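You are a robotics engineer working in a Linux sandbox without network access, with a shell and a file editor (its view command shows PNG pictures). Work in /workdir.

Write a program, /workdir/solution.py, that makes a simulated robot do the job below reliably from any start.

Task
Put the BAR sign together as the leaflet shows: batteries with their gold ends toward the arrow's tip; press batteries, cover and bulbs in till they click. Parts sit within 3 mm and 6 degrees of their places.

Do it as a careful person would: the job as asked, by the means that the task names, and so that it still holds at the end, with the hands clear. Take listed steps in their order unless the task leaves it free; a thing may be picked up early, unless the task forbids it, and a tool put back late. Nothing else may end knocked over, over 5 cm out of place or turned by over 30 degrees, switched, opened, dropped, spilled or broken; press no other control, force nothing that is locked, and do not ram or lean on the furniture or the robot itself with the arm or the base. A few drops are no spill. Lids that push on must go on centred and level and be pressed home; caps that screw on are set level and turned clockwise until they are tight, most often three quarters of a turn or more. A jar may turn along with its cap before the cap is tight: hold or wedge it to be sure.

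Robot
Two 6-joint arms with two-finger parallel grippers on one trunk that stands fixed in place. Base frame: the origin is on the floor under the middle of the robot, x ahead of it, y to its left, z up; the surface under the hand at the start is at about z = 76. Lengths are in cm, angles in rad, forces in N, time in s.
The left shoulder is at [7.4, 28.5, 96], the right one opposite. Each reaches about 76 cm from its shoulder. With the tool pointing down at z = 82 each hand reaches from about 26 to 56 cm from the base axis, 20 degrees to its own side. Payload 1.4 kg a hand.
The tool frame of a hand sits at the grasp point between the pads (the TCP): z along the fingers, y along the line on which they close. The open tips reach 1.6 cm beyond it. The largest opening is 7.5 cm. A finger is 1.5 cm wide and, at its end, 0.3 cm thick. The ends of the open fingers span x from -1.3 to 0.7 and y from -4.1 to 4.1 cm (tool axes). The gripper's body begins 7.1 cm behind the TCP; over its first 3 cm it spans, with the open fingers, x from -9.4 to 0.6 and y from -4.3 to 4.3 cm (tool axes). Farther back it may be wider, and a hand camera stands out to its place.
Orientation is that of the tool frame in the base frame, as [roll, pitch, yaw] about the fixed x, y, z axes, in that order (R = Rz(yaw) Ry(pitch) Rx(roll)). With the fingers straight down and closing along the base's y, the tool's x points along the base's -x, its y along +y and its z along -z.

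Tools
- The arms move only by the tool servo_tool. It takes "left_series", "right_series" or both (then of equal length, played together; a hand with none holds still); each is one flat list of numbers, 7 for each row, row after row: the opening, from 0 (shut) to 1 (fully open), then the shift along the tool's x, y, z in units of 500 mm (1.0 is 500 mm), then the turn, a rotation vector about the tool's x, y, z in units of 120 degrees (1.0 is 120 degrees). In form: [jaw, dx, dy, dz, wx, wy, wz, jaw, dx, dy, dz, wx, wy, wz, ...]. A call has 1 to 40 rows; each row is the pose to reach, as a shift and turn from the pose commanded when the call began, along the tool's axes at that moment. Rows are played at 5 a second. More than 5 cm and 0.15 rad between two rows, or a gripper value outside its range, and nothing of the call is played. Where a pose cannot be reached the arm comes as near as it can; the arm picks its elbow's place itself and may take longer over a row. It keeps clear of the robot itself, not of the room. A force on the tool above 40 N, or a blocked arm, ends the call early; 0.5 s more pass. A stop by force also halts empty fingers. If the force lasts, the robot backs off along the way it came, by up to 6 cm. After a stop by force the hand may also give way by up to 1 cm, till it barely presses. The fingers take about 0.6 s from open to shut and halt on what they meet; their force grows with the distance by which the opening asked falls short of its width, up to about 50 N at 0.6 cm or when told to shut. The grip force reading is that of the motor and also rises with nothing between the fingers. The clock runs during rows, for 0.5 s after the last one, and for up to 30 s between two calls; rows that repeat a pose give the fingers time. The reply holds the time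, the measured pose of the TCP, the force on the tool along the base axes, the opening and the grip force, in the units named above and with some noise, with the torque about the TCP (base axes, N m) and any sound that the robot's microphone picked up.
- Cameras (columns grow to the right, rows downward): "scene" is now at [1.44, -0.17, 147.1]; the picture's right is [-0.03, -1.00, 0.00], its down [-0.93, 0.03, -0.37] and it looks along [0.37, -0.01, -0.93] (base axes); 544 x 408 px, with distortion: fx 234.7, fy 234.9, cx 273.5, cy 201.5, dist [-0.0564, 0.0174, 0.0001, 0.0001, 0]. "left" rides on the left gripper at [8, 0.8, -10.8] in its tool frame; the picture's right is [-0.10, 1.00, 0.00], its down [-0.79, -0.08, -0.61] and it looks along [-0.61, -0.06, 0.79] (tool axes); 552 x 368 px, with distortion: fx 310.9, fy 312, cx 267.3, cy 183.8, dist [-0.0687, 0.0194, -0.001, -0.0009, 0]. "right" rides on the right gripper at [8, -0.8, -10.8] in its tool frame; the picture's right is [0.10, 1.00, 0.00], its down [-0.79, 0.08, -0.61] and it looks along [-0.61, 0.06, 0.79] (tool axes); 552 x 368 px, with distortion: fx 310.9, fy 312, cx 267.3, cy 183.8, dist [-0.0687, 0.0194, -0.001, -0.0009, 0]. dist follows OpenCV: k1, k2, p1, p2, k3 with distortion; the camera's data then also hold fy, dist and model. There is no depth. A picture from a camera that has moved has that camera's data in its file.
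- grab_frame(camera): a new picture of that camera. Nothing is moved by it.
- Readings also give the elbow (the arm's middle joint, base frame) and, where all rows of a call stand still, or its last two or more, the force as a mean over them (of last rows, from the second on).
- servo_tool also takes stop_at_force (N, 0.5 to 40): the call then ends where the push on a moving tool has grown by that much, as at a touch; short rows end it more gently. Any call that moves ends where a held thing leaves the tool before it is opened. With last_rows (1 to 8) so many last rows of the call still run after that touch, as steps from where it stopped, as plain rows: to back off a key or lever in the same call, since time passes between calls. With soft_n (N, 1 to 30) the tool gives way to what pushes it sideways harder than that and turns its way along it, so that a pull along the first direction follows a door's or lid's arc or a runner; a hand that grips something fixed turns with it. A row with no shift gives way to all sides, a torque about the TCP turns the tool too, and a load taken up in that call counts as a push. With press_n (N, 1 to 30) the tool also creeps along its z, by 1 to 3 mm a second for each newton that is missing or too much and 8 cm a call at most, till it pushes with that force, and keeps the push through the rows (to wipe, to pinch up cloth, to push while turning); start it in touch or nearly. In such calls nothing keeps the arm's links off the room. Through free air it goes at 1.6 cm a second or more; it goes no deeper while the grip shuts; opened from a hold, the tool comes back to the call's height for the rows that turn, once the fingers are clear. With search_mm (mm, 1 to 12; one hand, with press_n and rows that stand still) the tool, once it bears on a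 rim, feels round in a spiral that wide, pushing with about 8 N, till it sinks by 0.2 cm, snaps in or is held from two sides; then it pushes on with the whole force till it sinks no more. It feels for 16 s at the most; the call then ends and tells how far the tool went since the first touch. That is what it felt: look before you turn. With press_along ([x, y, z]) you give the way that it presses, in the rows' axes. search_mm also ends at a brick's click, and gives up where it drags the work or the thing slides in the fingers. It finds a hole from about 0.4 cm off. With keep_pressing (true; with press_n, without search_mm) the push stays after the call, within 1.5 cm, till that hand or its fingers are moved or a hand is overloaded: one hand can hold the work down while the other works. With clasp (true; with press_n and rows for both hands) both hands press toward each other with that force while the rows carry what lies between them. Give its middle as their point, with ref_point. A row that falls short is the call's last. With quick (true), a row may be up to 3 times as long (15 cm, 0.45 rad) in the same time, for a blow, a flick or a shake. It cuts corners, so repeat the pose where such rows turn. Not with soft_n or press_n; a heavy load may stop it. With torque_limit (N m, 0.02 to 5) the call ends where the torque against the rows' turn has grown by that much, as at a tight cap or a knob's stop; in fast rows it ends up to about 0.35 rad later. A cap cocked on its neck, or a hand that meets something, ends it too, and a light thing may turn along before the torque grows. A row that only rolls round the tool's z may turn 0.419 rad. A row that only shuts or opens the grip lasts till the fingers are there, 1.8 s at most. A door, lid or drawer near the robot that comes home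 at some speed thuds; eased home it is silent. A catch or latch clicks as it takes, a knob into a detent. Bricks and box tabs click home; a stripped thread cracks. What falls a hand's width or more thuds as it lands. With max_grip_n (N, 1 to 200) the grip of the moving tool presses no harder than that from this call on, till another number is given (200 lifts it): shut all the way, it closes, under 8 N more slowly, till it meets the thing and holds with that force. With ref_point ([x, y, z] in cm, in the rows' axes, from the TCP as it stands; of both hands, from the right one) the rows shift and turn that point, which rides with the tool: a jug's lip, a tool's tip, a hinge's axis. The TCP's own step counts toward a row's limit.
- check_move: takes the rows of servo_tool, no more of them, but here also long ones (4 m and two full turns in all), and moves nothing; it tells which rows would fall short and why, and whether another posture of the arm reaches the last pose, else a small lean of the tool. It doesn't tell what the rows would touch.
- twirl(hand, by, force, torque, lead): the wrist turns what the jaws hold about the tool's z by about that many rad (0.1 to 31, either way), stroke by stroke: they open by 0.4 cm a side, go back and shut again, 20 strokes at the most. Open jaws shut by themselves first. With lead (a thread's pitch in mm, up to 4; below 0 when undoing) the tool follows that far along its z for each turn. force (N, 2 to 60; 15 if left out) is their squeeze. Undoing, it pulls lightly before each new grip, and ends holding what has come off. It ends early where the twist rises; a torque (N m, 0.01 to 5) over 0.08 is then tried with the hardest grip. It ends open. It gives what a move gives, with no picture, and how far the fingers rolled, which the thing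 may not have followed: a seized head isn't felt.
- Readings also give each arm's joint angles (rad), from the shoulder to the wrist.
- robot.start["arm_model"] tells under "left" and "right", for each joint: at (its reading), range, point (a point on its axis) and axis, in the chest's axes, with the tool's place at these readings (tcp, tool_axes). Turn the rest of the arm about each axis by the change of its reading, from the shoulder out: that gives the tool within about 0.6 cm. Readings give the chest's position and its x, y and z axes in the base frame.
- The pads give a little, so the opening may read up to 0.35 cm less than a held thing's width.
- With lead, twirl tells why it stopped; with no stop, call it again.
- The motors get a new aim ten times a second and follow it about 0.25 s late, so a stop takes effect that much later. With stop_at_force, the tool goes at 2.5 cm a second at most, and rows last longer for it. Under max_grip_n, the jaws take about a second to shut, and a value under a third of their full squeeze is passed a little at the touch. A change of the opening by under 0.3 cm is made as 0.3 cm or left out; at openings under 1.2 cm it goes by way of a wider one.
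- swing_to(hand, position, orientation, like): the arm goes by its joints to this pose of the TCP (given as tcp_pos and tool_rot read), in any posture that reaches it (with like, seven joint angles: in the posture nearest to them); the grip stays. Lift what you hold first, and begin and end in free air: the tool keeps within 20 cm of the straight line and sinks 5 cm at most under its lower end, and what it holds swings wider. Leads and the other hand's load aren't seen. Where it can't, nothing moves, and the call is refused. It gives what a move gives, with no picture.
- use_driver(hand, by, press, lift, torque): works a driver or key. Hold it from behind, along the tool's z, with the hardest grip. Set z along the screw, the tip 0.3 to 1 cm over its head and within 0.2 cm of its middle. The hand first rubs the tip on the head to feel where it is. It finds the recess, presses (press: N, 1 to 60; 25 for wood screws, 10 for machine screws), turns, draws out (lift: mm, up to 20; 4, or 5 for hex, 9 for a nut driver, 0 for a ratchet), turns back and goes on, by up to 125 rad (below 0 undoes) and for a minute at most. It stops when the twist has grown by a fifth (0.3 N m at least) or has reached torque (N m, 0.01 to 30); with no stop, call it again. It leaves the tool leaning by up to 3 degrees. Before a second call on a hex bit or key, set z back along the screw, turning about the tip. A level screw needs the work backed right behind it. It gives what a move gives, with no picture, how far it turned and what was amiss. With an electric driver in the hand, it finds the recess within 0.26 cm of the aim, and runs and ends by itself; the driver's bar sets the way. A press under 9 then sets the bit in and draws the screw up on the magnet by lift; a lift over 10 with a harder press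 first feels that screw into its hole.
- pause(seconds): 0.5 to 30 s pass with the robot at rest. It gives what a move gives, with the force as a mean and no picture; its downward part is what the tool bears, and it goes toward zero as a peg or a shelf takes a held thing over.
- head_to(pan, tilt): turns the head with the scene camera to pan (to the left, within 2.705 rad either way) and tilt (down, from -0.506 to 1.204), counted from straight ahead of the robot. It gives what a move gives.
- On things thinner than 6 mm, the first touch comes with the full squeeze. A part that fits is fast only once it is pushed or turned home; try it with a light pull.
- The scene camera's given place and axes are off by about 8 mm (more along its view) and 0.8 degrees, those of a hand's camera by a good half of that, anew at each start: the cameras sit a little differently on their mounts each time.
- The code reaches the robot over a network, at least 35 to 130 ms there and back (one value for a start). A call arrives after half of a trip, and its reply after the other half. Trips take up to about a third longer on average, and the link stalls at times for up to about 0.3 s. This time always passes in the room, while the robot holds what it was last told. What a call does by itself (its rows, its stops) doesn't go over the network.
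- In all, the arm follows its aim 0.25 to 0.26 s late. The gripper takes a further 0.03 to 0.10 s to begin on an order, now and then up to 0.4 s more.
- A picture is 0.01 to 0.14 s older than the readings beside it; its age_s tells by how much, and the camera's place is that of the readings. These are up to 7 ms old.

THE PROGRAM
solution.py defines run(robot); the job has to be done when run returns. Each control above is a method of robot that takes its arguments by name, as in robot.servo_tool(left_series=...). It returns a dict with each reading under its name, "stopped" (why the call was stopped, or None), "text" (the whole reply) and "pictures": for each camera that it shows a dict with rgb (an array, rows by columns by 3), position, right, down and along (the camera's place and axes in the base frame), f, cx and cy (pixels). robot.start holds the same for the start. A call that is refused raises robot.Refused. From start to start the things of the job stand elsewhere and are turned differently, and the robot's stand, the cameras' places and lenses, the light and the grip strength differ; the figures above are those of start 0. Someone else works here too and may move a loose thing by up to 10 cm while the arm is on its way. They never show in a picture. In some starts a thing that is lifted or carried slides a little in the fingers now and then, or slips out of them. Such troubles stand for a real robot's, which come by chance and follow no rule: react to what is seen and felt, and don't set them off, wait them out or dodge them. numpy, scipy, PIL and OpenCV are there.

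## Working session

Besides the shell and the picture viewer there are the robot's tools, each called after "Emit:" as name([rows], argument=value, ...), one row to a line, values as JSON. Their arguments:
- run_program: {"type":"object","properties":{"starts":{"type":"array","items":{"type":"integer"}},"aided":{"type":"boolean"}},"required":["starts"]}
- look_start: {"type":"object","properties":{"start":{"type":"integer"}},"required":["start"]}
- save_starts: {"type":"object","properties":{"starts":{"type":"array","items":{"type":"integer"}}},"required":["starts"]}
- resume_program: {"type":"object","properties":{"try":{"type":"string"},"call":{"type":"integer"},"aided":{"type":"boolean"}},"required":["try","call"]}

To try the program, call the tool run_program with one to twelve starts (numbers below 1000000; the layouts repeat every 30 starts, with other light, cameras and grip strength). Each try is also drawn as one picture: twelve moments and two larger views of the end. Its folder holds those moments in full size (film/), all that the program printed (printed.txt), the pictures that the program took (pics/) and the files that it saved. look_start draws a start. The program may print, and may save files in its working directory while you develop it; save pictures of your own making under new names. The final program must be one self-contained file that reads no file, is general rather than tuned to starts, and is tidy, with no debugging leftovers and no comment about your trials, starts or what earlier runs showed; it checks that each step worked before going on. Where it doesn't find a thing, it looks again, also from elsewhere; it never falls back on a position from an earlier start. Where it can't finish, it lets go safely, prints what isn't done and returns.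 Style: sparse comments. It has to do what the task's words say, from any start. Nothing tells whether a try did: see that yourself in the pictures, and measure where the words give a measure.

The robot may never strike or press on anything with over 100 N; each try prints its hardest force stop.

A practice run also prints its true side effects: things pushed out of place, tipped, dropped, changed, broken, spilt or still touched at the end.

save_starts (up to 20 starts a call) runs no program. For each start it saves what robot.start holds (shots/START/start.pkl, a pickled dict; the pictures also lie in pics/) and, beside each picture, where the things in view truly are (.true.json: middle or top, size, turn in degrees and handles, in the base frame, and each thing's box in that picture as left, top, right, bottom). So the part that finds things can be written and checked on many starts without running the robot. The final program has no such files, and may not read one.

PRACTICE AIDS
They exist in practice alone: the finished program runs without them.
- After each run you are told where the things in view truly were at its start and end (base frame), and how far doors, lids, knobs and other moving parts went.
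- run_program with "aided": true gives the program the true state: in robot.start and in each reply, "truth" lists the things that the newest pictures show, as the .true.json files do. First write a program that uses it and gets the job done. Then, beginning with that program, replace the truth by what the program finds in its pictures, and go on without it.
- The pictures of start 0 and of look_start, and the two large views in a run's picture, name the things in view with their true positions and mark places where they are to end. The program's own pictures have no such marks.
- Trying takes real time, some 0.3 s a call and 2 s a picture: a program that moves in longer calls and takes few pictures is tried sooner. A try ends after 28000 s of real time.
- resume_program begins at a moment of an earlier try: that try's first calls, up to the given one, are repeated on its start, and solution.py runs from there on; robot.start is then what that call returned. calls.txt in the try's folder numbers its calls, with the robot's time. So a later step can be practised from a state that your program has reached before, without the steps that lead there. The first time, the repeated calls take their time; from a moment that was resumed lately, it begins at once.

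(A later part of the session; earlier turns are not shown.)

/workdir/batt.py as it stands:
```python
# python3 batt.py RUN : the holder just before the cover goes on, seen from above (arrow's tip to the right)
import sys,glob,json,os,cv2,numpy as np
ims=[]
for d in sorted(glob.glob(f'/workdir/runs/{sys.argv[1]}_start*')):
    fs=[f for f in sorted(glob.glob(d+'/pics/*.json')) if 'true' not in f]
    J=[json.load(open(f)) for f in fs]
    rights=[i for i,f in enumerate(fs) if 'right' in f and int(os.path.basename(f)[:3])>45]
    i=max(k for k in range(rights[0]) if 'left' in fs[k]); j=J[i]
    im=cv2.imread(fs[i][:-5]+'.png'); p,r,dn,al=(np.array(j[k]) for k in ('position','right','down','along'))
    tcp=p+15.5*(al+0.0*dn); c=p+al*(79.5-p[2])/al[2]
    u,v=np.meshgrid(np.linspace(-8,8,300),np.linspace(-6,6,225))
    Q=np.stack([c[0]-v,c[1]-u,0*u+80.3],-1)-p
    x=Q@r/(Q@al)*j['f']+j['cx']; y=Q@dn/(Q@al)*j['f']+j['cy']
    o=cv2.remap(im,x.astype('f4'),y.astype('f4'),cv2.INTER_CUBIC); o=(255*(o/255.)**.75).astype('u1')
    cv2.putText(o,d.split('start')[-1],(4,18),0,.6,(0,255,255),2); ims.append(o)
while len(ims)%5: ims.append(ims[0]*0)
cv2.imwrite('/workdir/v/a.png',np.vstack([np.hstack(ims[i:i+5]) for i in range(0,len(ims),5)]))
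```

View /workdir/v/a.png

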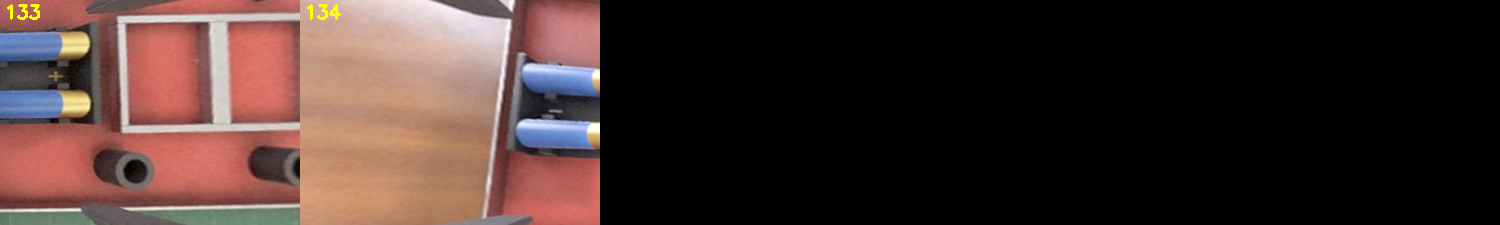

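Emit:
run_program(starts=[140,141,142,143,144,145,146,147,148,149])

```text
start 140: the program ran to its end; ended at 1002 s after 551 calls; force stops 0; side effects: none; picture: runs/073_start140/film.png
truly, at the start (base frame, cm): cream letter tile middle [62.5, -31.1, 78.2], turned 7.0 degrees; yellow letter tile middle [70.3, -27.4, 78.2], turned 166.0 degrees; teal letter tile middle [65.3, -18.3, 78.2], turned -104.0 degrees; yellow globe bulb middle [48.9, -21.5, 79.9], turned -90.0 degrees; yellow globe bulb middle [54.7, -21.5, 79.9], turned -90.0 degrees; white globe bulb middle [48.9, -33.5, 79.9], turned -90.0 degrees; white globe bulb middle [54.7, -33.5, 79.9], turned -90.0 degrees; yellow globe bulb middle [54.7, -27.5, 79.9], turned -90.0 degrees; yellow globe bulb middle [54.7, -39.5, 79.9], turned -90.0 degrees; white globe bulb middle [48.9, -39.5, 79.9], turned -90.0 degrees; yellow globe bulb middle [48.9, -27.5, 79.9], turned -90.0 degrees; battery middle [48.7, 17.0, 77.9], turned -90.0 degrees; battery middle [40.0, 24.8, 76.7], turned -19.0 degrees; battery cover middle [74.1, -40.3, 78.2], turned 73.0 degrees; blunt pencil middle [47.5, -65.1, 76.4], turned -91.0 degrees; blunt pencil middle [49.7, -65.1, 76.4], turned -90.0 degrees
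truly, at the end (base frame, cm): cream letter tile middle [60.9, 20.8, 80.0], turned -90.0 degrees; yellow letter tile middle [60.9, 15.4, 80.0], turned -90.0 degrees; teal letter tile middle [60.9, 10.0, 80.0], turned -90.0 degrees; yellow globe bulb middle [66.9, 5.4, 81.2], turned -60.0 degrees; yellow globe bulb middle [60.9, 0.0, 81.2], turned -73.0 degrees; white globe bulb middle [65.9, 15.0, 81.2], turned -14.0 degrees; white globe bulb middle [55.9, 15.0, 81.2], turned -14.0 degrees; yellow globe bulb middle [54.9, 5.4, 81.2], turned -59.0 degrees; yellow globe bulb middle [55.9, 23.5, 81.2], turned 0.0 degrees; white globe bulb middle [60.9, 4.8, 81.2], turned -14.0 degrees; yellow globe bulb middle [65.9, 23.5, 81.2], turned 2.0 degrees; battery cover middle [60.9, 28.3, 80.1], turned 90.0 degrees; teal t-shirt middle [34.1, 68.9, 79.1], its own corners (two of the hem, then the upper outer ends) [[30.9, 67.8, 76.9], [33.5, 67.2, 76.1], [39.9, 60.3, 76.1], [31.4, 78.9, 76.2]], the middle of its top edge [38.4, 70.6, 76.2], 21% lying open; blunt pencil middle [47.5, -65.1, 76.4], turned -91.0 degrees; blunt pencil middle [49.7, -65.1, 76.4], turned -90.0 degrees; folded booklet middle [56.0, 58.0, 76.1], turned 5.0 degrees
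truly, parts that move: coin tube rack slides from 0 (shut) to 40 (open) mm: -0 at the start, -0 to -0 on the way, -0 at the end; coin sorter crank turns from 0 (shut) to 360 (open) degrees: -0 at the start, -0 to -0 on the way, -0 at the end
Trying again: the left arm was stopped.
The sign is assembled.

start 141: the program ran to its end; ended at 892 s after 501 calls; force stops 0; side effects: none; picture: runs/073_start141/film.png
truly, at the start (base frame, cm): cream letter tile middle [61.8, -18.2, 78.2], turned 177.0 degrees; yellow letter tile middle [62.1, -25.8, 78.2], turned -3.0 degrees; teal letter tile middle [61.7, -35.0, 78.2], turned -90.0 degrees; yellow globe bulb middle [48.9, -16.5, 79.9], turned -90.0 degrees; yellow globe bulb middle [54.7, -16.5, 79.9], turned -90.0 degrees; white globe bulb middle [48.9, -28.5, 79.9], turned -90.0 degrees; white globe bulb middle [54.7, -28.5, 79.9], turned -90.0 degrees; yellow globe bulb middle [54.7, -22.5, 79.9], turned -90.0 degrees; yellow globe bulb middle [54.7, -34.5, 79.9], turned -90.0 degrees; white globe bulb middle [48.9, -34.5, 79.9], turned -90.0 degrees; yellow globe bulb middle [48.9, -22.5, 79.9], turned -90.0 degrees; battery middle [43.8, 21.3, 77.4], turned 178.0 degrees; battery middle [37.8, 37.6, 76.7], turned -109.0 degrees; battery cover middle [70.6, -34.7, 78.2], turned -119.0 degrees; blunt pencil middle [47.5, -60.1, 76.4], turned -91.0 degrees; blunt pencil middle [49.7, -60.1, 76.4], turned -90.0 degrees
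truly, at the end (base frame, cm): cream letter tile middle [60.9, 25.9, 80.0], turned -90.0 degrees; yellow letter tile middle [60.9, 20.5, 80.0], turned -90.0 degrees; teal letter tile middle [60.9, 15.1, 80.0], turned -90.0 degrees; yellow globe bulb middle [66.9, 10.5, 81.2], turned -45.0 degrees; yellow globe bulb middle [60.9, 5.1, 81.2], turned -75.0 degrees; white globe bulb middle [65.9, 20.1, 81.2], turned -15.0 degrees; white globe bulb middle [55.9, 20.1, 81.2], turned -45.0 degrees; yellow globe bulb middle [54.9, 10.5, 81.2], turned -46.0 degrees; yellow globe bulb middle [56.0, 28.6, 81.2], turned 14.0 degrees; white globe bulb middle [60.9, 9.9, 81.2], turned -30.0 degrees; yellow globe bulb middle [66.0, 28.6, 81.2], turned -15.0 degrees; battery cover middle [61.0, 33.4, 80.1], turned -90.0 degrees; teal t-shirt middle [34.1, 73.9, 79.1], its own corners (two of the hem, then the upper outer ends) [[30.9, 72.8, 76.9], [33.5, 72.2, 76.1], [39.9, 65.3, 76.1], [31.4, 83.9, 76.2]], the middle of its top edge [38.4, 75.6, 76.2], 21% lying open; blunt pencil middle [47.5, -60.1, 76.4], turned -91.0 degrees; blunt pencil middle [49.7, -60.1, 76.4], turned -90.0 degrees; top right desk drawer middle [35.5, -52.0, 59.5], slid to 0.0 (shut 0.0, open 29.7)
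truly, parts that move: coin tube rack slides from 0 (shut) to 40 (open) mm: -0 at the start, -0 to -0 on the way, -0 at the end; coin sorter crank turns from 0 (shut) to 360 (open) degrees: -0 at the start, -0 to -0 on the way, -0 at the end; top right desk drawer slides from 0 (shut) to 297 (open) mm: 0 at the start, 0 to 0 on the way, 0 at the end
The sign is assembled.

start 142: the program ran to its end; ended at 844 s after 487 calls; force stops 0; side effects: none; picture: runs/073_start142/film.png
truly, at the start (base frame, cm): cream letter tile middle [61.7, -37.0, 78.2], turned -90.0 degrees; yellow letter tile middle [65.8, -25.4, 78.2], turned -92.0 degrees; teal letter tile middle [60.3, -43.7, 78.2], turned -17.0 degrees; yellow globe bulb middle [48.9, -26.5, 79.9], turned -90.0 degrees; yellow globe bulb middle [54.7, -26.5, 79.9], turned -90.0 degrees; white globe bulb middle [48.9, -38.5, 79.9], turned -90.0 degrees; white globe bulb middle [54.7, -38.5, 79.9], turned -90.0 degrees; yellow globe bulb middle [54.7, -32.5, 79.9], turned -90.0 degrees; yellow globe bulb middle [54.7, -44.5, 79.9], turned -90.0 degrees; white globe bulb middle [48.9, -44.5, 79.9], turned -90.0 degrees; yellow globe bulb middle [48.9, -32.5, 79.9], turned -90.0 degrees; battery middle [38.5, 2.2, 76.7], turned -64.0 degrees; battery middle [39.4, 28.0, 76.7], turned 57.0 degrees; battery cover middle [69.5, -39.0, 78.2], turned -94.0 degrees; blunt pencil middle [47.5, -70.1, 76.4], turned -91.0 degrees; arrow sign middle [61.0, 9.9, 78.8], turned -90.0 degrees
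truly, at the end (base frame, cm): cream letter tile middle [61.0, 15.8, 80.0], turned -90.0 degrees; yellow letter tile middle [60.9, 10.5, 80.0], turned -90.0 degrees; teal letter tile middle [60.9, 5.1, 80.0], turned -90.0 degrees; yellow globe bulb middle [66.9, 0.4, 81.2], turned -16.0 degrees; yellow globe bulb middle [60.9, -5.0, 81.2], turned -76.0 degrees; white globe bulb middle [65.9, 10.0, 81.2], turned -13.0 degrees; white globe bulb middle [55.9, 10.1, 81.2], turned -60.0 degrees; yellow globe bulb middle [54.9, 0.5, 81.2], turned -60.0 degrees; yellow globe bulb middle [56.0, 18.6, 81.2], turned 15.0 degrees; white globe bulb middle [60.9, -0.2, 81.2], turned -30.0 degrees; yellow globe bulb middle [66.0, 18.5, 81.2], turned -28.0 degrees; battery cover middle [61.0, 23.3, 80.1], turned -90.0 degrees; teal t-shirt middle [34.1, 63.9, 79.1], its own corners (two of the hem, then the upper outer ends) [[30.9, 62.8, 76.9], [33.5, 62.1, 76.1], [39.9, 55.3, 76.1], [31.4, 73.9, 76.2]], the middle of its top edge [38.5, 65.6, 76.2], 21% lying open; blunt pencil middle [47.5, -70.1, 76.4], turned -91.0 degrees; folded booklet middle [56.0, 53.0, 76.1], turned 5.0 degrees; blunt pencil middle [49.7, -70.1, 76.4], turned -90.0 degrees
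truly, parts that move: coin tube rack slides from 0 (shut) to 40 (open) mm: -0 at the start, -0 to -0 on the way, -0 at the end; coin sorter crank turns from 0 (shut) to 360 (open) degrees: -0 at the start, -0 to -0 on the way, -0 at the end
The sign is assembled.

start 143: the program ran to its end; ended at 882 s after 488 calls; force stops 0; side effects: none; picture: runs/073_start143/film.png
truly, at the start (base frame, cm): cream letter tile middle [61.7, -37.0, 78.2], turned -90.0 degrees; yellow letter tile middle [68.9, -24.6, 78.2], turned -22.0 degrees; teal letter tile middle [60.7, -29.7, 78.2], turned -147.0 degrees; yellow globe bulb middle [48.9, -26.5, 79.9], turned -90.0 degrees; yellow globe bulb middle [54.7, -26.5, 79.9], turned -90.0 degrees; white globe bulb middle [48.9, -38.5, 79.9], turned -90.0 degrees; white globe bulb middle [54.7, -38.5, 79.9], turned -90.0 degrees; yellow globe bulb middle [54.7, -32.5, 79.9], turned -90.0 degrees; yellow globe bulb middle [54.7, -44.5, 79.9], turned -90.0 degrees; white globe bulb middle [48.9, -44.5, 79.9], turned -90.0 degrees; yellow globe bulb middle [48.9, -32.5, 79.9], turned -90.0 degrees; battery middle [42.9, 12.4, 76.7], turned -44.0 degrees; battery middle [39.7, 24.5, 76.7], turned -10.0 degrees; battery cover middle [69.5, -45.2, 78.2], turned -110.0 degrees; blunt pencil middle [47.5, -70.1, 76.4], turned -91.0 degrees; arrow sign middle [61.0, 9.9, 78.8], turned -90.0 degrees
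truly, at the end (base frame, cm): cream letter tile middle [60.9, 15.9, 80.0], turned -90.0 degrees; yellow letter tile middle [60.9, 10.5, 80.0], turned -90.0 degrees; teal letter tile middle [60.9, 5.1, 80.0], turned -90.0 degrees; yellow globe bulb middle [66.9, 0.5, 81.2], turned -15.0 degrees; yellow globe bulb middle [60.9, -4.9, 81.2], turned -61.0 degrees; white globe bulb middle [60.9, -0.1, 81.2], turned -75.0 degrees; white globe bulb middle [65.9, 10.1, 81.2], turned -15.0 degrees; yellow globe bulb middle [54.9, 0.5, 81.2], turned -60.0 degrees; yellow globe bulb middle [56.0, 18.6, 81.2], turned -1.0 degrees; white globe bulb middle [55.9, 10.1, 81.2], turned -31.0 degrees; yellow globe bulb middle [66.0, 18.6, 81.2], turned -14.0 degrees; battery cover middle [61.0, 23.4, 80.1], turned -90.0 degrees; teal t-shirt middle [34.1, 63.9, 79.1], its own corners (two of the hem, then the upper outer ends) [[30.9, 62.8, 76.9], [33.5, 62.1, 76.1], [39.9, 55.3, 76.1], [31.4, 73.9, 76.2]], the middle of its top edge [38.5, 65.6, 76.2], 21% lying open; blunt pencil middle [47.5, -70.1, 76.4], turned -91.0 degrees; folded booklet middle [56.0, 53.0, 76.1], turned 5.0 degrees; blunt pencil middle [49.7, -70.1, 76.4], turned -90.0 degrees
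truly, parts that move: coin tube rack slides from 0 (shut) to 40 (open) mm: -0 at the start, -0 to -0 on the way, -0 at the end; coin sorter crank turns from 0 (shut) to 360 (open) degrees: -0 at the start, -0 to -0 on the way, -0 at the end
The sign is assembled.

start 144: the program ran to its end; ended at 881 s after 497 calls; force stops 0; side effects: none; picture: runs/073_start144/film.png
truly, at the start (base frame, cm): cream letter tile middle [63.8, -23.5, 78.2], turned -84.0 degrees; yellow letter tile middle [71.6, -19.1, 78.2], turned -55.0 degrees; teal letter tile middle [61.7, -40.0, 78.2], turned -90.0 degrees; yellow globe bulb middle [48.9, -21.5, 79.9], turned -90.0 degrees; yellow globe bulb middle [54.7, -21.5, 79.9], turned -90.0 degrees; white globe bulb middle [48.9, -33.5, 79.9], turned -90.0 degrees; white globe bulb middle [54.7, -33.5, 79.9], turned -90.0 degrees; yellow globe bulb middle [54.7, -27.5, 79.9], turned -90.0 degrees; yellow globe bulb middle [54.7, -39.5, 79.9], turned -90.0 degrees; white globe bulb middle [48.9, -39.5, 79.9], turned -90.0 degrees; yellow globe bulb middle [48.9, -27.5, 79.9], turned -90.0 degrees; battery middle [43.7, 14.3, 77.4], turned -179.0 degrees; battery middle [39.3, 26.7, 76.7], turned 13.0 degrees; battery cover middle [71.8, -38.6, 78.2], turned -174.0 degrees; blunt pencil middle [47.5, -65.1, 76.4], turned -91.0 degrees; blunt pencil middle [49.7, -65.1, 76.4], turned -90.0 degrees
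truly, at the end (base frame, cm): cream letter tile middle [60.8, 20.9, 80.0], turned -90.0 degrees; yellow letter tile middle [60.9, 15.5, 80.0], turned -90.0 degrees; teal letter tile middle [60.9, 10.1, 80.0], turned -90.0 degrees; yellow globe bulb middle [66.9, 5.5, 81.2], turned -29.0 degrees; yellow globe bulb middle [60.9, 0.1, 81.2], turned -74.0 degrees; white globe bulb middle [65.9, 15.1, 81.2], turned -1.0 degrees; white globe bulb middle [55.9, 15.1, 81.2], turned -30.0 degrees; yellow globe bulb middle [54.9, 5.5, 81.2], turned -60.0 degrees; yellow globe bulb middle [55.9, 23.6, 81.2], turned 1.0 degrees; white globe bulb middle [60.9, 4.9, 81.2], turned -14.0 degrees; yellow globe bulb middle [65.9, 23.6, 81.2], turned -15.0 degrees; battery cover middle [60.9, 28.4, 80.1], turned -90.0 degrees; teal t-shirt middle [34.1, 68.9, 79.1], its own corners (two of the hem, then the upper outer ends) [[30.9, 67.8, 76.9], [33.5, 67.2, 76.1], [39.9, 60.3, 76.1], [31.4, 78.9, 76.2]], the middle of its top edge [38.4, 70.6, 76.2], 21% lying open; blunt pencil middle [47.5, -65.1, 76.4], turned -91.0 degrees; blunt pencil middle [49.7, -65.1, 76.4], turned -90.0 degrees; top right desk drawer middle [35.5, -57.0, 59.5], slid to 0.0 (shut 0.0, open 29.7)
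truly, parts that move: coin tube rack slides from 0 (shut) to 40 (open) mm: -0 at the start, -0 to -0 on the way, -0 at the end; coin sorter crank turns from 0 (shut) to 360 (open) degrees: -0 at the start, -0 to -0 on the way, -0 at the end; top right desk drawer slides from 0 (shut) to 297 (open) mm: 0 at the start, 0 to 0 on the way, 0 at the end
Trying again: the cover is not where it was.
The sign is assembled.

start 145: the program ran to its end; ended at 820 s after 479 calls; force stops 0; side effects: none; picture: runs/073_start145/film.png
truly, at the start (base frame, cm): cream letter tile middle [56.7, -32.0, 78.2], turned -90.0 degrees; yellow letter tile middle [60.2, -23.6, 78.2], turned -172.0 degrees; teal letter tile middle [56.7, -40.0, 78.2], turned -90.0 degrees; yellow globe bulb middle [43.9, -21.5, 79.9], turned -90.0 degrees; yellow globe bulb middle [49.7, -21.5, 79.9], turned -90.0 degrees; white globe bulb middle [43.9, -33.5, 79.9], turned -90.0 degrees; white globe bulb middle [49.7, -33.5, 79.9], turned -90.0 degrees; yellow globe bulb middle [49.7, -27.5, 79.9], turned -90.0 degrees; yellow globe bulb middle [49.7, -39.5, 79.9], turned -90.0 degrees; white globe bulb middle [43.9, -39.5, 79.9], turned -90.0 degrees; yellow globe bulb middle [43.9, -27.5, 79.9], turned -90.0 degrees; battery middle [36.8, 14.1, 76.7], turned -28.0 degrees; battery middle [35.7, 22.3, 76.7], turned 137.0 degrees; battery cover middle [64.1, -36.6, 78.2], turned -97.0 degrees; blunt pencil middle [42.5, -65.1, 76.4], turned -91.0 degrees; blunt pencil middle [44.7, -65.1, 76.4], turned -90.0 degrees
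truly, at the end (base frame, cm): cream letter tile middle [55.9, 20.9, 80.0], turned -90.0 degrees; yellow letter tile middle [56.0, 15.5, 80.0], turned -90.0 degrees; teal letter tile middle [56.0, 10.1, 80.0], turned -90.0 degrees; yellow globe bulb middle [62.0, 5.5, 81.2], turned -29.0 degrees; yellow globe bulb middle [56.0, 0.1, 81.2], turned -59.0 degrees; white globe bulb middle [61.0, 15.1, 81.2], turned 1.0 degrees; white globe bulb middle [51.0, 15.1, 81.2], turned -1.0 degrees; yellow globe bulb middle [50.0, 5.5, 81.2], turned -59.0 degrees; yellow globe bulb middle [51.0, 23.6, 81.2], turned 46.0 degrees; white globe bulb middle [56.0, 4.9, 81.2], turned -90.0 degrees; yellow globe bulb middle [61.0, 23.6, 81.2], turned 0.0 degrees; battery cover middle [56.0, 28.4, 80.1], turned 90.0 degrees; teal t-shirt middle [29.1, 68.9, 79.1], its own corners (two of the hem, then the upper outer ends) [[25.9, 67.8, 76.9], [28.5, 67.1, 76.1], [34.9, 60.3, 76.1], [26.4, 78.9, 76.2]], the middle of its top edge [33.5, 70.6, 76.2], 21% lying open; blunt pencil middle [42.5, -65.1, 76.4], turned -91.0 degrees; blunt pencil middle [44.7, -65.1, 76.4], turned -90.0 degrees; folded booklet middle [51.0, 58.0, 76.1], turned 5.0 degrees
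truly, parts that move: coin tube rack slides from 0 (shut) to 40 (open) mm: -0 at the start, -0 to -0 on the way, -0 at the end; coin sorter crank turns from 0 (shut) to 360 (open) degrees: -0 at the start, -0 to -0 on the way, -0 at the end
The sign is assembled.

start 146: the program ran to its end; ended at 929 s after 515 calls; force stops 0; side effects: none; picture: runs/073_start146/film.png
truly, at the start (base frame, cm): cream letter tile middle [60.4, -24.4, 78.2], turned -98.0 degrees; yellow letter tile middle [68.4, -17.8, 78.2], turned -176.0 degrees; teal letter tile middle [63.4, -34.1, 78.2], turned 116.0 degrees; yellow globe bulb middle [48.9, -16.5, 79.9], turned -90.0 degrees; yellow globe bulb middle [54.7, -16.5, 79.9], turned -90.0 degrees; white globe bulb middle [48.9, -28.5, 79.9], turned -90.0 degrees; white globe bulb middle [54.7, -28.5, 79.9], turned -90.0 degrees; yellow globe bulb middle [54.7, -22.5, 79.9], turned -90.0 degrees; yellow globe bulb middle [54.7, -34.5, 79.9], turned -90.0 degrees; white globe bulb middle [48.9, -34.5, 79.9], turned -90.0 degrees; yellow globe bulb middle [48.9, -22.5, 79.9], turned -90.0 degrees; battery middle [42.3, 22.4, 76.7], turned -40.0 degrees; battery middle [38.3, 45.0, 76.7], turned 33.0 degrees; battery cover middle [74.2, -33.6, 78.2], turned 118.0 degrees; blunt pencil middle [47.5, -60.1, 76.4], turned -91.0 degrees; blunt pencil middle [49.7, -60.1, 76.4], turned -90.0 degrees
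truly, at the end (base frame, cm): cream letter tile middle [60.9, 25.9, 80.0], turned -90.0 degrees; yellow letter tile middle [60.9, 20.5, 80.0], turned -90.0 degrees; teal letter tile middle [60.9, 15.1, 80.0], turned -90.0 degrees; yellow globe bulb middle [66.9, 10.5, 81.2], turned -44.0 degrees; yellow globe bulb middle [60.9, 5.1, 81.2], turned -60.0 degrees; white globe bulb middle [65.9, 20.1, 81.2], turned -14.0 degrees; white globe bulb middle [55.9, 20.1, 81.2], turned 1.0 degrees; yellow globe bulb middle [54.9, 10.5, 81.2], turned -45.0 degrees; yellow globe bulb middle [55.9, 28.6, 81.2], turned -16.0 degrees; white globe bulb middle [60.9, 9.9, 81.2], turned -15.0 degrees; yellow globe bulb middle [65.9, 28.6, 81.2], turned -14.0 degrees; battery cover middle [60.9, 33.4, 80.1], turned 90.0 degrees; teal t-shirt middle [34.1, 73.9, 79.1], its own corners (two of the hem, then the upper outer ends) [[30.9, 72.8, 76.9], [33.5, 72.2, 76.1], [39.9, 65.3, 76.1], [31.4, 83.9, 76.2]], the middle of its top edge [38.4, 75.6, 76.2], 21% lying open; blunt pencil middle [47.5, -60.1, 76.4], turned -91.0 degrees; blunt pencil middle [49.7, -60.1, 76.4], turned -90.0 degrees; top right desk drawer middle [35.5, -52.0, 59.5], slid to 0.0 (shut 0.0, open 29.7)
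truly, parts that move: coin tube rack slides from 0 (shut) to 40 (open) mm: -0 at the start, -0 to -0 on the way, -0 at the end; coin sorter crank turns from 0 (shut) to 360 (open) degrees: -0 at the start, -0 to -0 on the way, -0 at the end; top right desk drawer slides from 0 (shut) to 297 (open) mm: 0 at the start, 0 to 0 on the way, 0 at the end
Trying again: the right arm was stopped.
The sign is assembled.

start 147: the program ran to its end; ended at 895 s after 479 calls; force stops 0; side effects: none; picture: runs/073_start147/film.png
truly, at the start (base frame, cm): cream letter tile middle [67.8, -38.4, 78.2], turned 135.0 degrees; yellow letter tile middle [54.9, -24.9, 78.2], turned 8.0 degrees; teal letter tile middle [62.2, -18.6, 78.2], turned 1.0 degrees; yellow globe bulb middle [43.9, -21.5, 79.9], turned -90.0 degrees; yellow globe bulb middle [49.7, -21.5, 79.9], turned -90.0 degrees; white globe bulb middle [43.9, -33.5, 79.9], turned -90.0 degrees; white globe bulb middle [49.7, -33.5, 79.9], turned -90.0 degrees; yellow globe bulb middle [49.7, -27.5, 79.9], turned -90.0 degrees; yellow globe bulb middle [49.7, -39.5, 79.9], turned -90.0 degrees; white globe bulb middle [43.9, -39.5, 79.9], turned -90.0 degrees; yellow globe bulb middle [43.9, -27.5, 79.9], turned -90.0 degrees; battery middle [37.3, 20.4, 76.7], turned 58.0 degrees; battery middle [33.4, 22.7, 76.7], turned 124.0 degrees; battery cover middle [59.2, -42.6, 78.2], turned -104.0 degrees; blunt pencil middle [42.5, -65.1, 76.4], turned -91.0 degrees; blunt pencil middle [44.7, -65.1, 76.4], turned -90.0 degrees
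truly, at the end (base frame, cm): cream letter tile middle [55.9, 20.9, 80.0], turned -90.0 degrees; yellow letter tile middle [55.9, 15.5, 80.0], turned -90.0 degrees; teal letter tile middle [55.9, 10.1, 80.0], turned -90.0 degrees; yellow globe bulb middle [62.0, 5.5, 81.2], turned -31.0 degrees; yellow globe bulb middle [56.0, 0.1, 81.2], turned -61.0 degrees; white globe bulb middle [61.0, 15.1, 81.2], turned -16.0 degrees; white globe bulb middle [51.0, 15.1, 81.2], turned -2.0 degrees; yellow globe bulb middle [50.0, 5.5, 81.2], turned -46.0 degrees; yellow globe bulb middle [51.0, 23.6, 81.2], turned -47.0 degrees; white globe bulb middle [56.0, 4.9, 81.2], turned -90.0 degrees; yellow globe bulb middle [61.0, 23.6, 81.2], turned -1.0 degrees; battery cover middle [56.0, 28.4, 80.1], turned -90.0 degrees; teal t-shirt middle [29.1, 68.9, 79.1], its own corners (two of the hem, then the upper outer ends) [[25.9, 67.8, 76.9], [28.5, 67.1, 76.1], [34.9, 60.3, 76.1], [26.4, 78.9, 76.2]], the middle of its top edge [33.5, 70.6, 76.2], 21% lying open; blunt pencil middle [42.5, -65.1, 76.4], turned -91.0 degrees; blunt pencil middle [44.7, -65.1, 76.4], turned -90.0 degrees; folded booklet middle [51.0, 58.0, 76.1], turned 5.0 degrees
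truly, parts that move: coin tube rack slides from 0 (shut) to 40 (open) mm: -0 at the start, -0 to -0 on the way, -0 at the end; coin sorter crank turns from 0 (shut) to 360 (open) degrees: -0 at the start, -0 to -0 on the way, -0 at the end
Trying again: the battery is not where it was.
The sign is assembled.

start 148: the program ran to its end; ended at 943 s after 501 calls; force stops 0; side effects: none; picture: runs/073_start148/film.png
truly, at the start (base frame, cm): cream letter tile middle [57.1, -35.5, 78.2], turned 17.0 degrees; yellow letter tile middle [66.8, -18.1, 78.2], turned 70.0 degrees; teal letter tile middle [56.2, -20.8, 78.2], turned -8.0 degrees; yellow globe bulb middle [43.9, -21.5, 79.9], turned -90.0 degrees; yellow globe bulb middle [49.7, -21.5, 79.9], turned -90.0 degrees; white globe bulb middle [43.9, -33.5, 79.9], turned -90.0 degrees; white globe bulb middle [49.7, -33.5, 79.9], turned -90.0 degrees; yellow globe bulb middle [49.7, -27.5, 79.9], turned -90.0 degrees; yellow globe bulb middle [49.7, -39.5, 79.9], turned -90.0 degrees; white globe bulb middle [43.9, -39.5, 79.9], turned -90.0 degrees; yellow globe bulb middle [43.9, -27.5, 79.9], turned -90.0 degrees; battery middle [39.1, 17.0, 76.7], turned 88.0 degrees; battery middle [38.4, 31.9, 76.7], turned 115.0 degrees; battery cover middle [69.6, -41.1, 78.2], turned -135.0 degrees; blunt pencil middle [42.5, -65.1, 76.4], turned -91.0 degrees; blunt pencil middle [44.7, -65.1, 76.4], turned -90.0 degrees
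truly, at the end (base frame, cm): cream letter tile middle [55.9, 20.9, 80.0], turned -90.0 degrees; yellow letter tile middle [55.9, 15.5, 80.0], turned -90.0 degrees; teal letter tile middle [56.0, 10.1, 80.0], turned -89.0 degrees; yellow globe bulb middle [62.0, 5.5, 81.2], turned -29.0 degrees; yellow globe bulb middle [56.0, 0.1, 81.2], turned -74.0 degrees; white globe bulb middle [61.0, 15.1, 81.2], turned -15.0 degrees; white globe bulb middle [51.0, 15.1, 81.2], turned -30.0 degrees; yellow globe bulb middle [50.0, 5.5, 81.2], turned -45.0 degrees; yellow globe bulb middle [50.9, 23.6, 81.2], turned 30.0 degrees; white globe bulb middle [56.0, 4.9, 81.2], turned 1.0 degrees; yellow globe bulb middle [60.9, 23.6, 81.2], turned 1.0 degrees; battery cover middle [55.9, 28.4, 80.1], turned 90.0 degrees; teal t-shirt middle [29.1, 68.9, 79.1], its own corners (two of the hem, then the upper outer ends) [[25.9, 67.8, 76.9], [28.5, 67.2, 76.1], [34.9, 60.3, 76.1], [26.4, 78.9, 76.2]], the middle of its top edge [33.4, 70.6, 76.2], 21% lying open; blunt pencil middle [42.5, -65.1, 76.4], turned -91.0 degrees; blunt pencil middle [44.7, -65.1, 76.4], turned -90.0 degrees; folded booklet middle [51.0, 58.0, 76.1], turned 5.0 degrees
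truly, parts that move: coin tube rack slides from 0 (shut) to 40 (open) mm: -0 at the start, -0 to -0 on the way, -0 at the end; coin sorter crank turns from 0 (shut) to 360 (open) degrees: -0 at the start, -0 to -0 on the way, -0 at the end
Trying again: a finger met something.
Trying again: the tile B is not where it was.
The sign is assembled.

start 149: the program ran to its end; ended at 897 s after 502 calls; force stops 0; side effects: none; picture: runs/073_start149/film.png
truly, at the start (base frame, cm): cream letter tile middle [64.8, -27.7, 78.2], turned -129.0 degrees; yellow letter tile middle [59.1, -18.4, 78.2], turned 163.0 degrees; teal letter tile middle [56.7, -40.0, 78.2], turned -90.0 degrees; yellow globe bulb middle [43.9, -21.5, 79.9], turned -90.0 degrees; yellow globe bulb middle [49.7, -21.5, 79.9], turned -90.0 degrees; white globe bulb middle [43.9, -33.5, 79.9], turned -90.0 degrees; white globe bulb middle [49.7, -33.5, 79.9], turned -90.0 degrees; yellow globe bulb middle [49.7, -27.5, 79.9], turned -90.0 degrees; yellow globe bulb middle [49.7, -39.5, 79.9], turned -90.0 degrees; white globe bulb middle [43.9, -39.5, 79.9], turned -90.0 degrees; yellow globe bulb middle [43.9, -27.5, 79.9], turned -90.0 degrees; battery middle [40.9, 18.3, 77.9], turned -66.0 degrees; battery middle [36.9, 24.6, 76.7], turned -23.0 degrees; battery cover middle [66.3, -37.0, 78.2], turned -90.0 degrees; blunt pencil middle [42.5, -65.1, 76.4], turned -91.0 degrees; blunt pencil middle [44.7, -65.1, 76.4], turned -90.0 degrees
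truly, at the end (base frame, cm): cream letter tile middle [56.0, 20.9, 80.0], turned -90.0 degrees; yellow letter tile middle [56.0, 15.5, 80.0], turned -89.0 degrees; teal letter tile middle [56.0, 10.1, 80.0], turned -90.0 degrees; yellow globe bulb middle [62.0, 5.5, 81.2], turned -29.0 degrees; yellow globe bulb middle [56.0, 0.1, 81.2], turned -73.0 degrees; white globe bulb middle [61.0, 15.1, 81.2], turned -14.0 degrees; white globe bulb middle [51.0, 15.1, 81.2], turned 2.0 degrees; yellow globe bulb middle [50.0, 5.5, 81.2], turned -43.0 degrees; yellow globe bulb middle [51.0, 23.6, 81.2], turned 46.0 degrees; white globe bulb middle [56.0, 4.9, 81.2], turned 2.0 degrees; yellow globe bulb middle [61.0, 23.6, 81.2], turned -13.0 degrees; battery cover middle [56.0, 28.4, 80.1], turned 90.0 degrees; teal t-shirt middle [29.1, 68.9, 79.1], its own corners (two of the hem, then the upper outer ends) [[25.9, 67.8, 76.9], [28.5, 67.1, 76.1], [34.9, 60.3, 76.1], [26.4, 78.9, 76.2]], the middle of its top edge [33.5, 70.6, 76.2], 21% lying open; blunt pencil middle [42.5, -65.1, 76.4], turned -91.0 degrees; blunt pencil middle [44.7, -65.1, 76.4], turned -90.0 degrees; folded booklet middle [51.0, 58.0, 76.1], turned 5.0 degrees
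truly, parts that move: coin tube rack slides from 0 (shut) to 40 (open) mm: -0 at the start, -0 to -0 on the way, -0 at the end; coin sorter crank turns from 0 (shut) to 360 (open) degrees: -0 at the start, -0 to -0 on the way, -0 at the end
The sign is assembled.
```

```bash
cd /workdir && python3 batt.py 073 && for s in 140 146 148; do echo == $s; cat runs/073_start$s/printed.txt; grep -n -i -E "stop|block|thud|leaves|left the" runs/073_start$s/calls.txt | cut -c1-220 | head -8; done; head -5 runs/073_start140/calls.txt | cut -c1-250; ls runs/073_start140
```

```text
== 140
Trying again: the left arm was stopped.
The sign is assembled.
== 146
Trying again: the right arm was stopped.
The sign is assembled.
== 148
Trying again: a finger met something.
Trying again: the tile B is not where it was.
The sign is assembled.
1 0.5 s grab_frame
2 0.6 s grab_frame
3 1.9 s head_to
4 6.2 s servo_tool
5 6.3 s grab_frame
calls.txt
film
film.png
pics
printed.txt
solution.py
```

View /workdir/v/a.png

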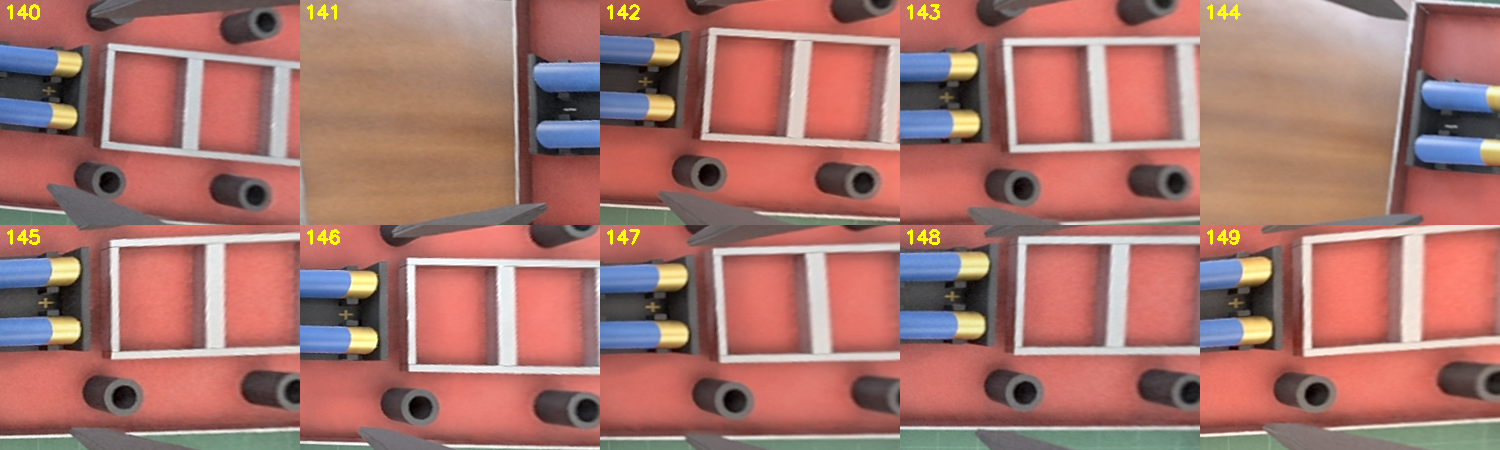

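```bash
cd /workdir && grep -n "was stopped" -B28 -A8 solution.py | sed -n 1,90p; cat plist.py tv.py
```

```text
1029-        rows = []
1030-        for a, b in zip(aims, aims[1:]):
1031-            T = self.chain(np.linspace(a, b, 9))[0]
1032-            d = np.array([between(A, B) for A, B in zip(T, T[1:])])
1033-            n = int(max(norm(d[:, 3:]).max() / 3.2, norm(d[:, :3]).max() / 0.11) * 8 / pace) + 1
1034-            rows += list(self.chain(np.linspace(a, b, n + 1)[1:])[0])
1035-        return rows
1036-
1037-    def push(self, force, origin=None):
1038-        """The joints are springs: aims them so far beyond origin, or where they stand, that the tool pushes with this force."""
1039-        self.regain()
1040-        T, points, axes = self.true_chain(self.q[None], self.errors)
1041-        aim = (self.q if origin is None else origin) + np.cross(axes[0], T[0, :3, 3] - points[0]) @ force / STIFFNESS
1042-        rows = self.rows([self.aim, aim], 0.4)
1043-        if self.play(rows + rows[-1:] * 2):
1044-            self.aim = aim
1045-
1046-    def follow(self, path, opening=None):
1047-        """Moves through joint angles, leading each joint by as much as friction makes it trail."""
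1048-        play = PLAY + np.eye(6)[0] * self.errors[12]
1049-        last, way, aims = self.q - play * self.way, self.way, [self.aim]
1050-        for q in path:
1051-            way = np.where(np.abs(q - last) > 4e-4, np.sign(q - last), way)
1052-            aims.append(q + (play + TRAIL) * way)
1053-            last = q
1054-        rows = self.rows(aims)
1055-        self.way = way
1056-        if not self.play(rows + rows[-1:], opening):
1057:            raise Trouble(f'the {self.side} arm was stopped')
1058-        self.aim = aims[-1]
1059-
1060-    def straight(self, *goals, step=2.5, opening=None):
1061-        """Moves the tool along straight lines, and waits where the way turns back so as not to cut the corner."""
1062-        self.regain()
1063-        tools, before = [], np.zeros(3)
1064-        for start, goal in zip((self.tool,) + goals, goals):
1065-            d, shift = between(start, goal), goal[:3, 3] - start[:3, 3]
import json,glob,sys,numpy as np
run,a,b=sys.argv[1],int(sys.argv[2]),int(sys.argv[3])
for f in sorted(glob.glob(f'/workdir/runs/{run}/pics/*.json')):
    name=f.split('/')[-1][:-5]
    if 'true' in name: continue
    n=int(name.split('_')[0])
    if a<=n<=b:
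        d=json.load(open(f)); p=np.array(d['position'])+13.4*np.array(d['along'])
        print(f"{n}{name.split('_')[1][0]}"+('' if 'scene' in name else '(%.0f,%.0f,%.0f)'%tuple(p)),end=' ')
print()
import sys,cv2,numpy as np,glob
run=sys.argv[1]; ims=[]
for k in sys.argv[2:]:
    f=glob.glob(f'/workdir/runs/{run}/pics/{int(k):03d}_*.png')[0]
    im=cv2.imread(f)
    if 'scene' not in f: im=np.ascontiguousarray(im[::-1,::-1])
    im=cv2.resize(im,(552,368)); cv2.putText(im,k,(4,18),0,.7,(0,255,255),2); ims.append(im)
while len(ims)%3 and len(ims)>3: ims.append(ims[0]*0)
cv2.imwrite('v/a.png',np.vstack([np.hstack(ims[i:i+3]) for i in range(0,len(ims),3)]))
```

View /workdir/runs/073_start140/film.png

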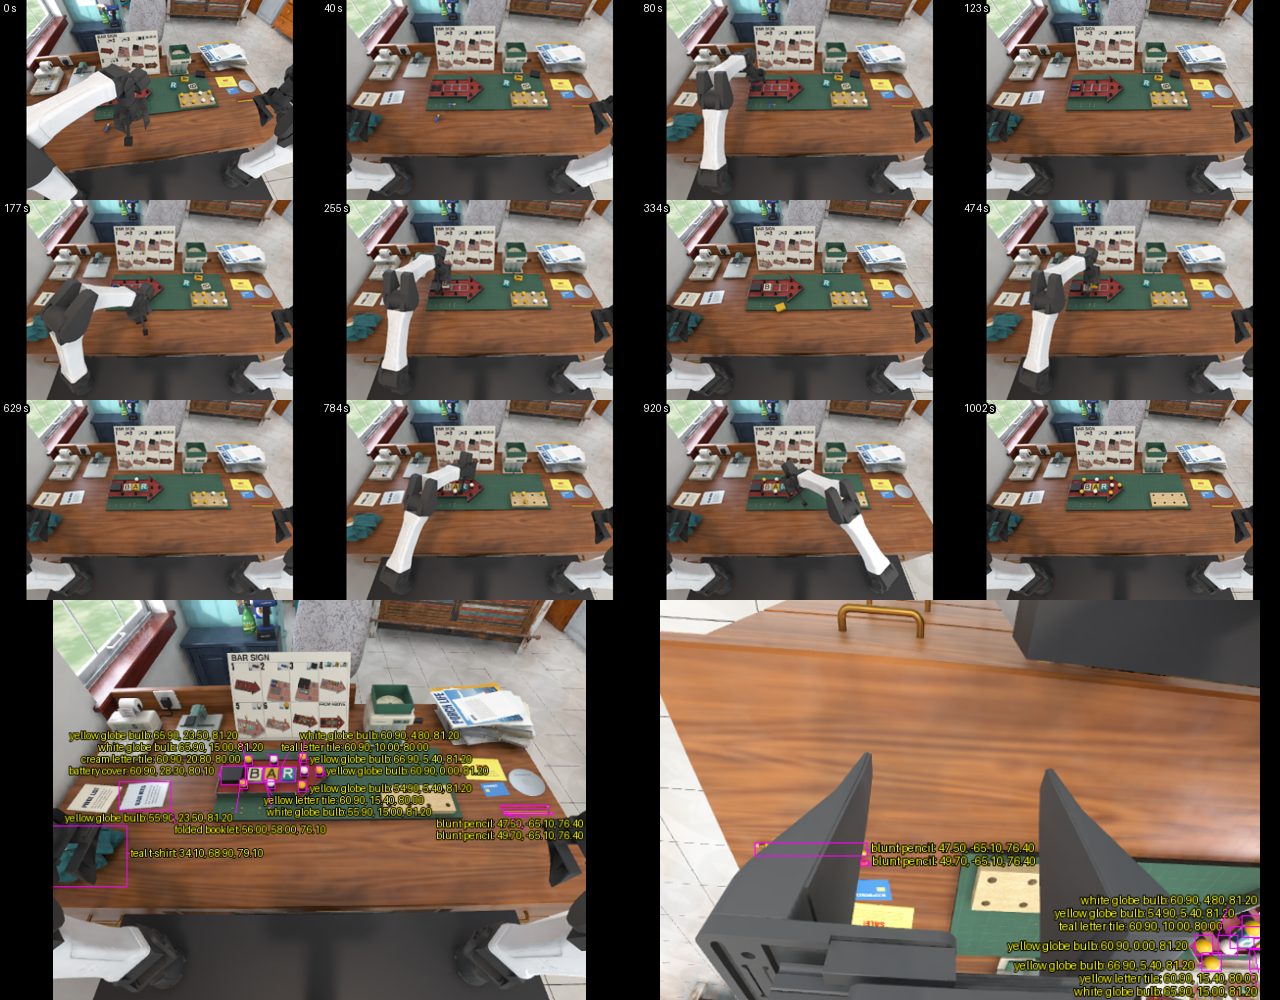

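Emit:
save_starts(starts=[140,146,148])

```text
shots/140: start.pkl, pics/000_scene.true.json, pics/000_right.true.json, pics/000_left.true.json
shots/146: start.pkl, pics/000_scene.true.json, pics/000_right.true.json, pics/000_left.true.json
shots/148: start.pkl, pics/000_scene.true.json, pics/000_right.true.json, pics/000_left.true.json
```

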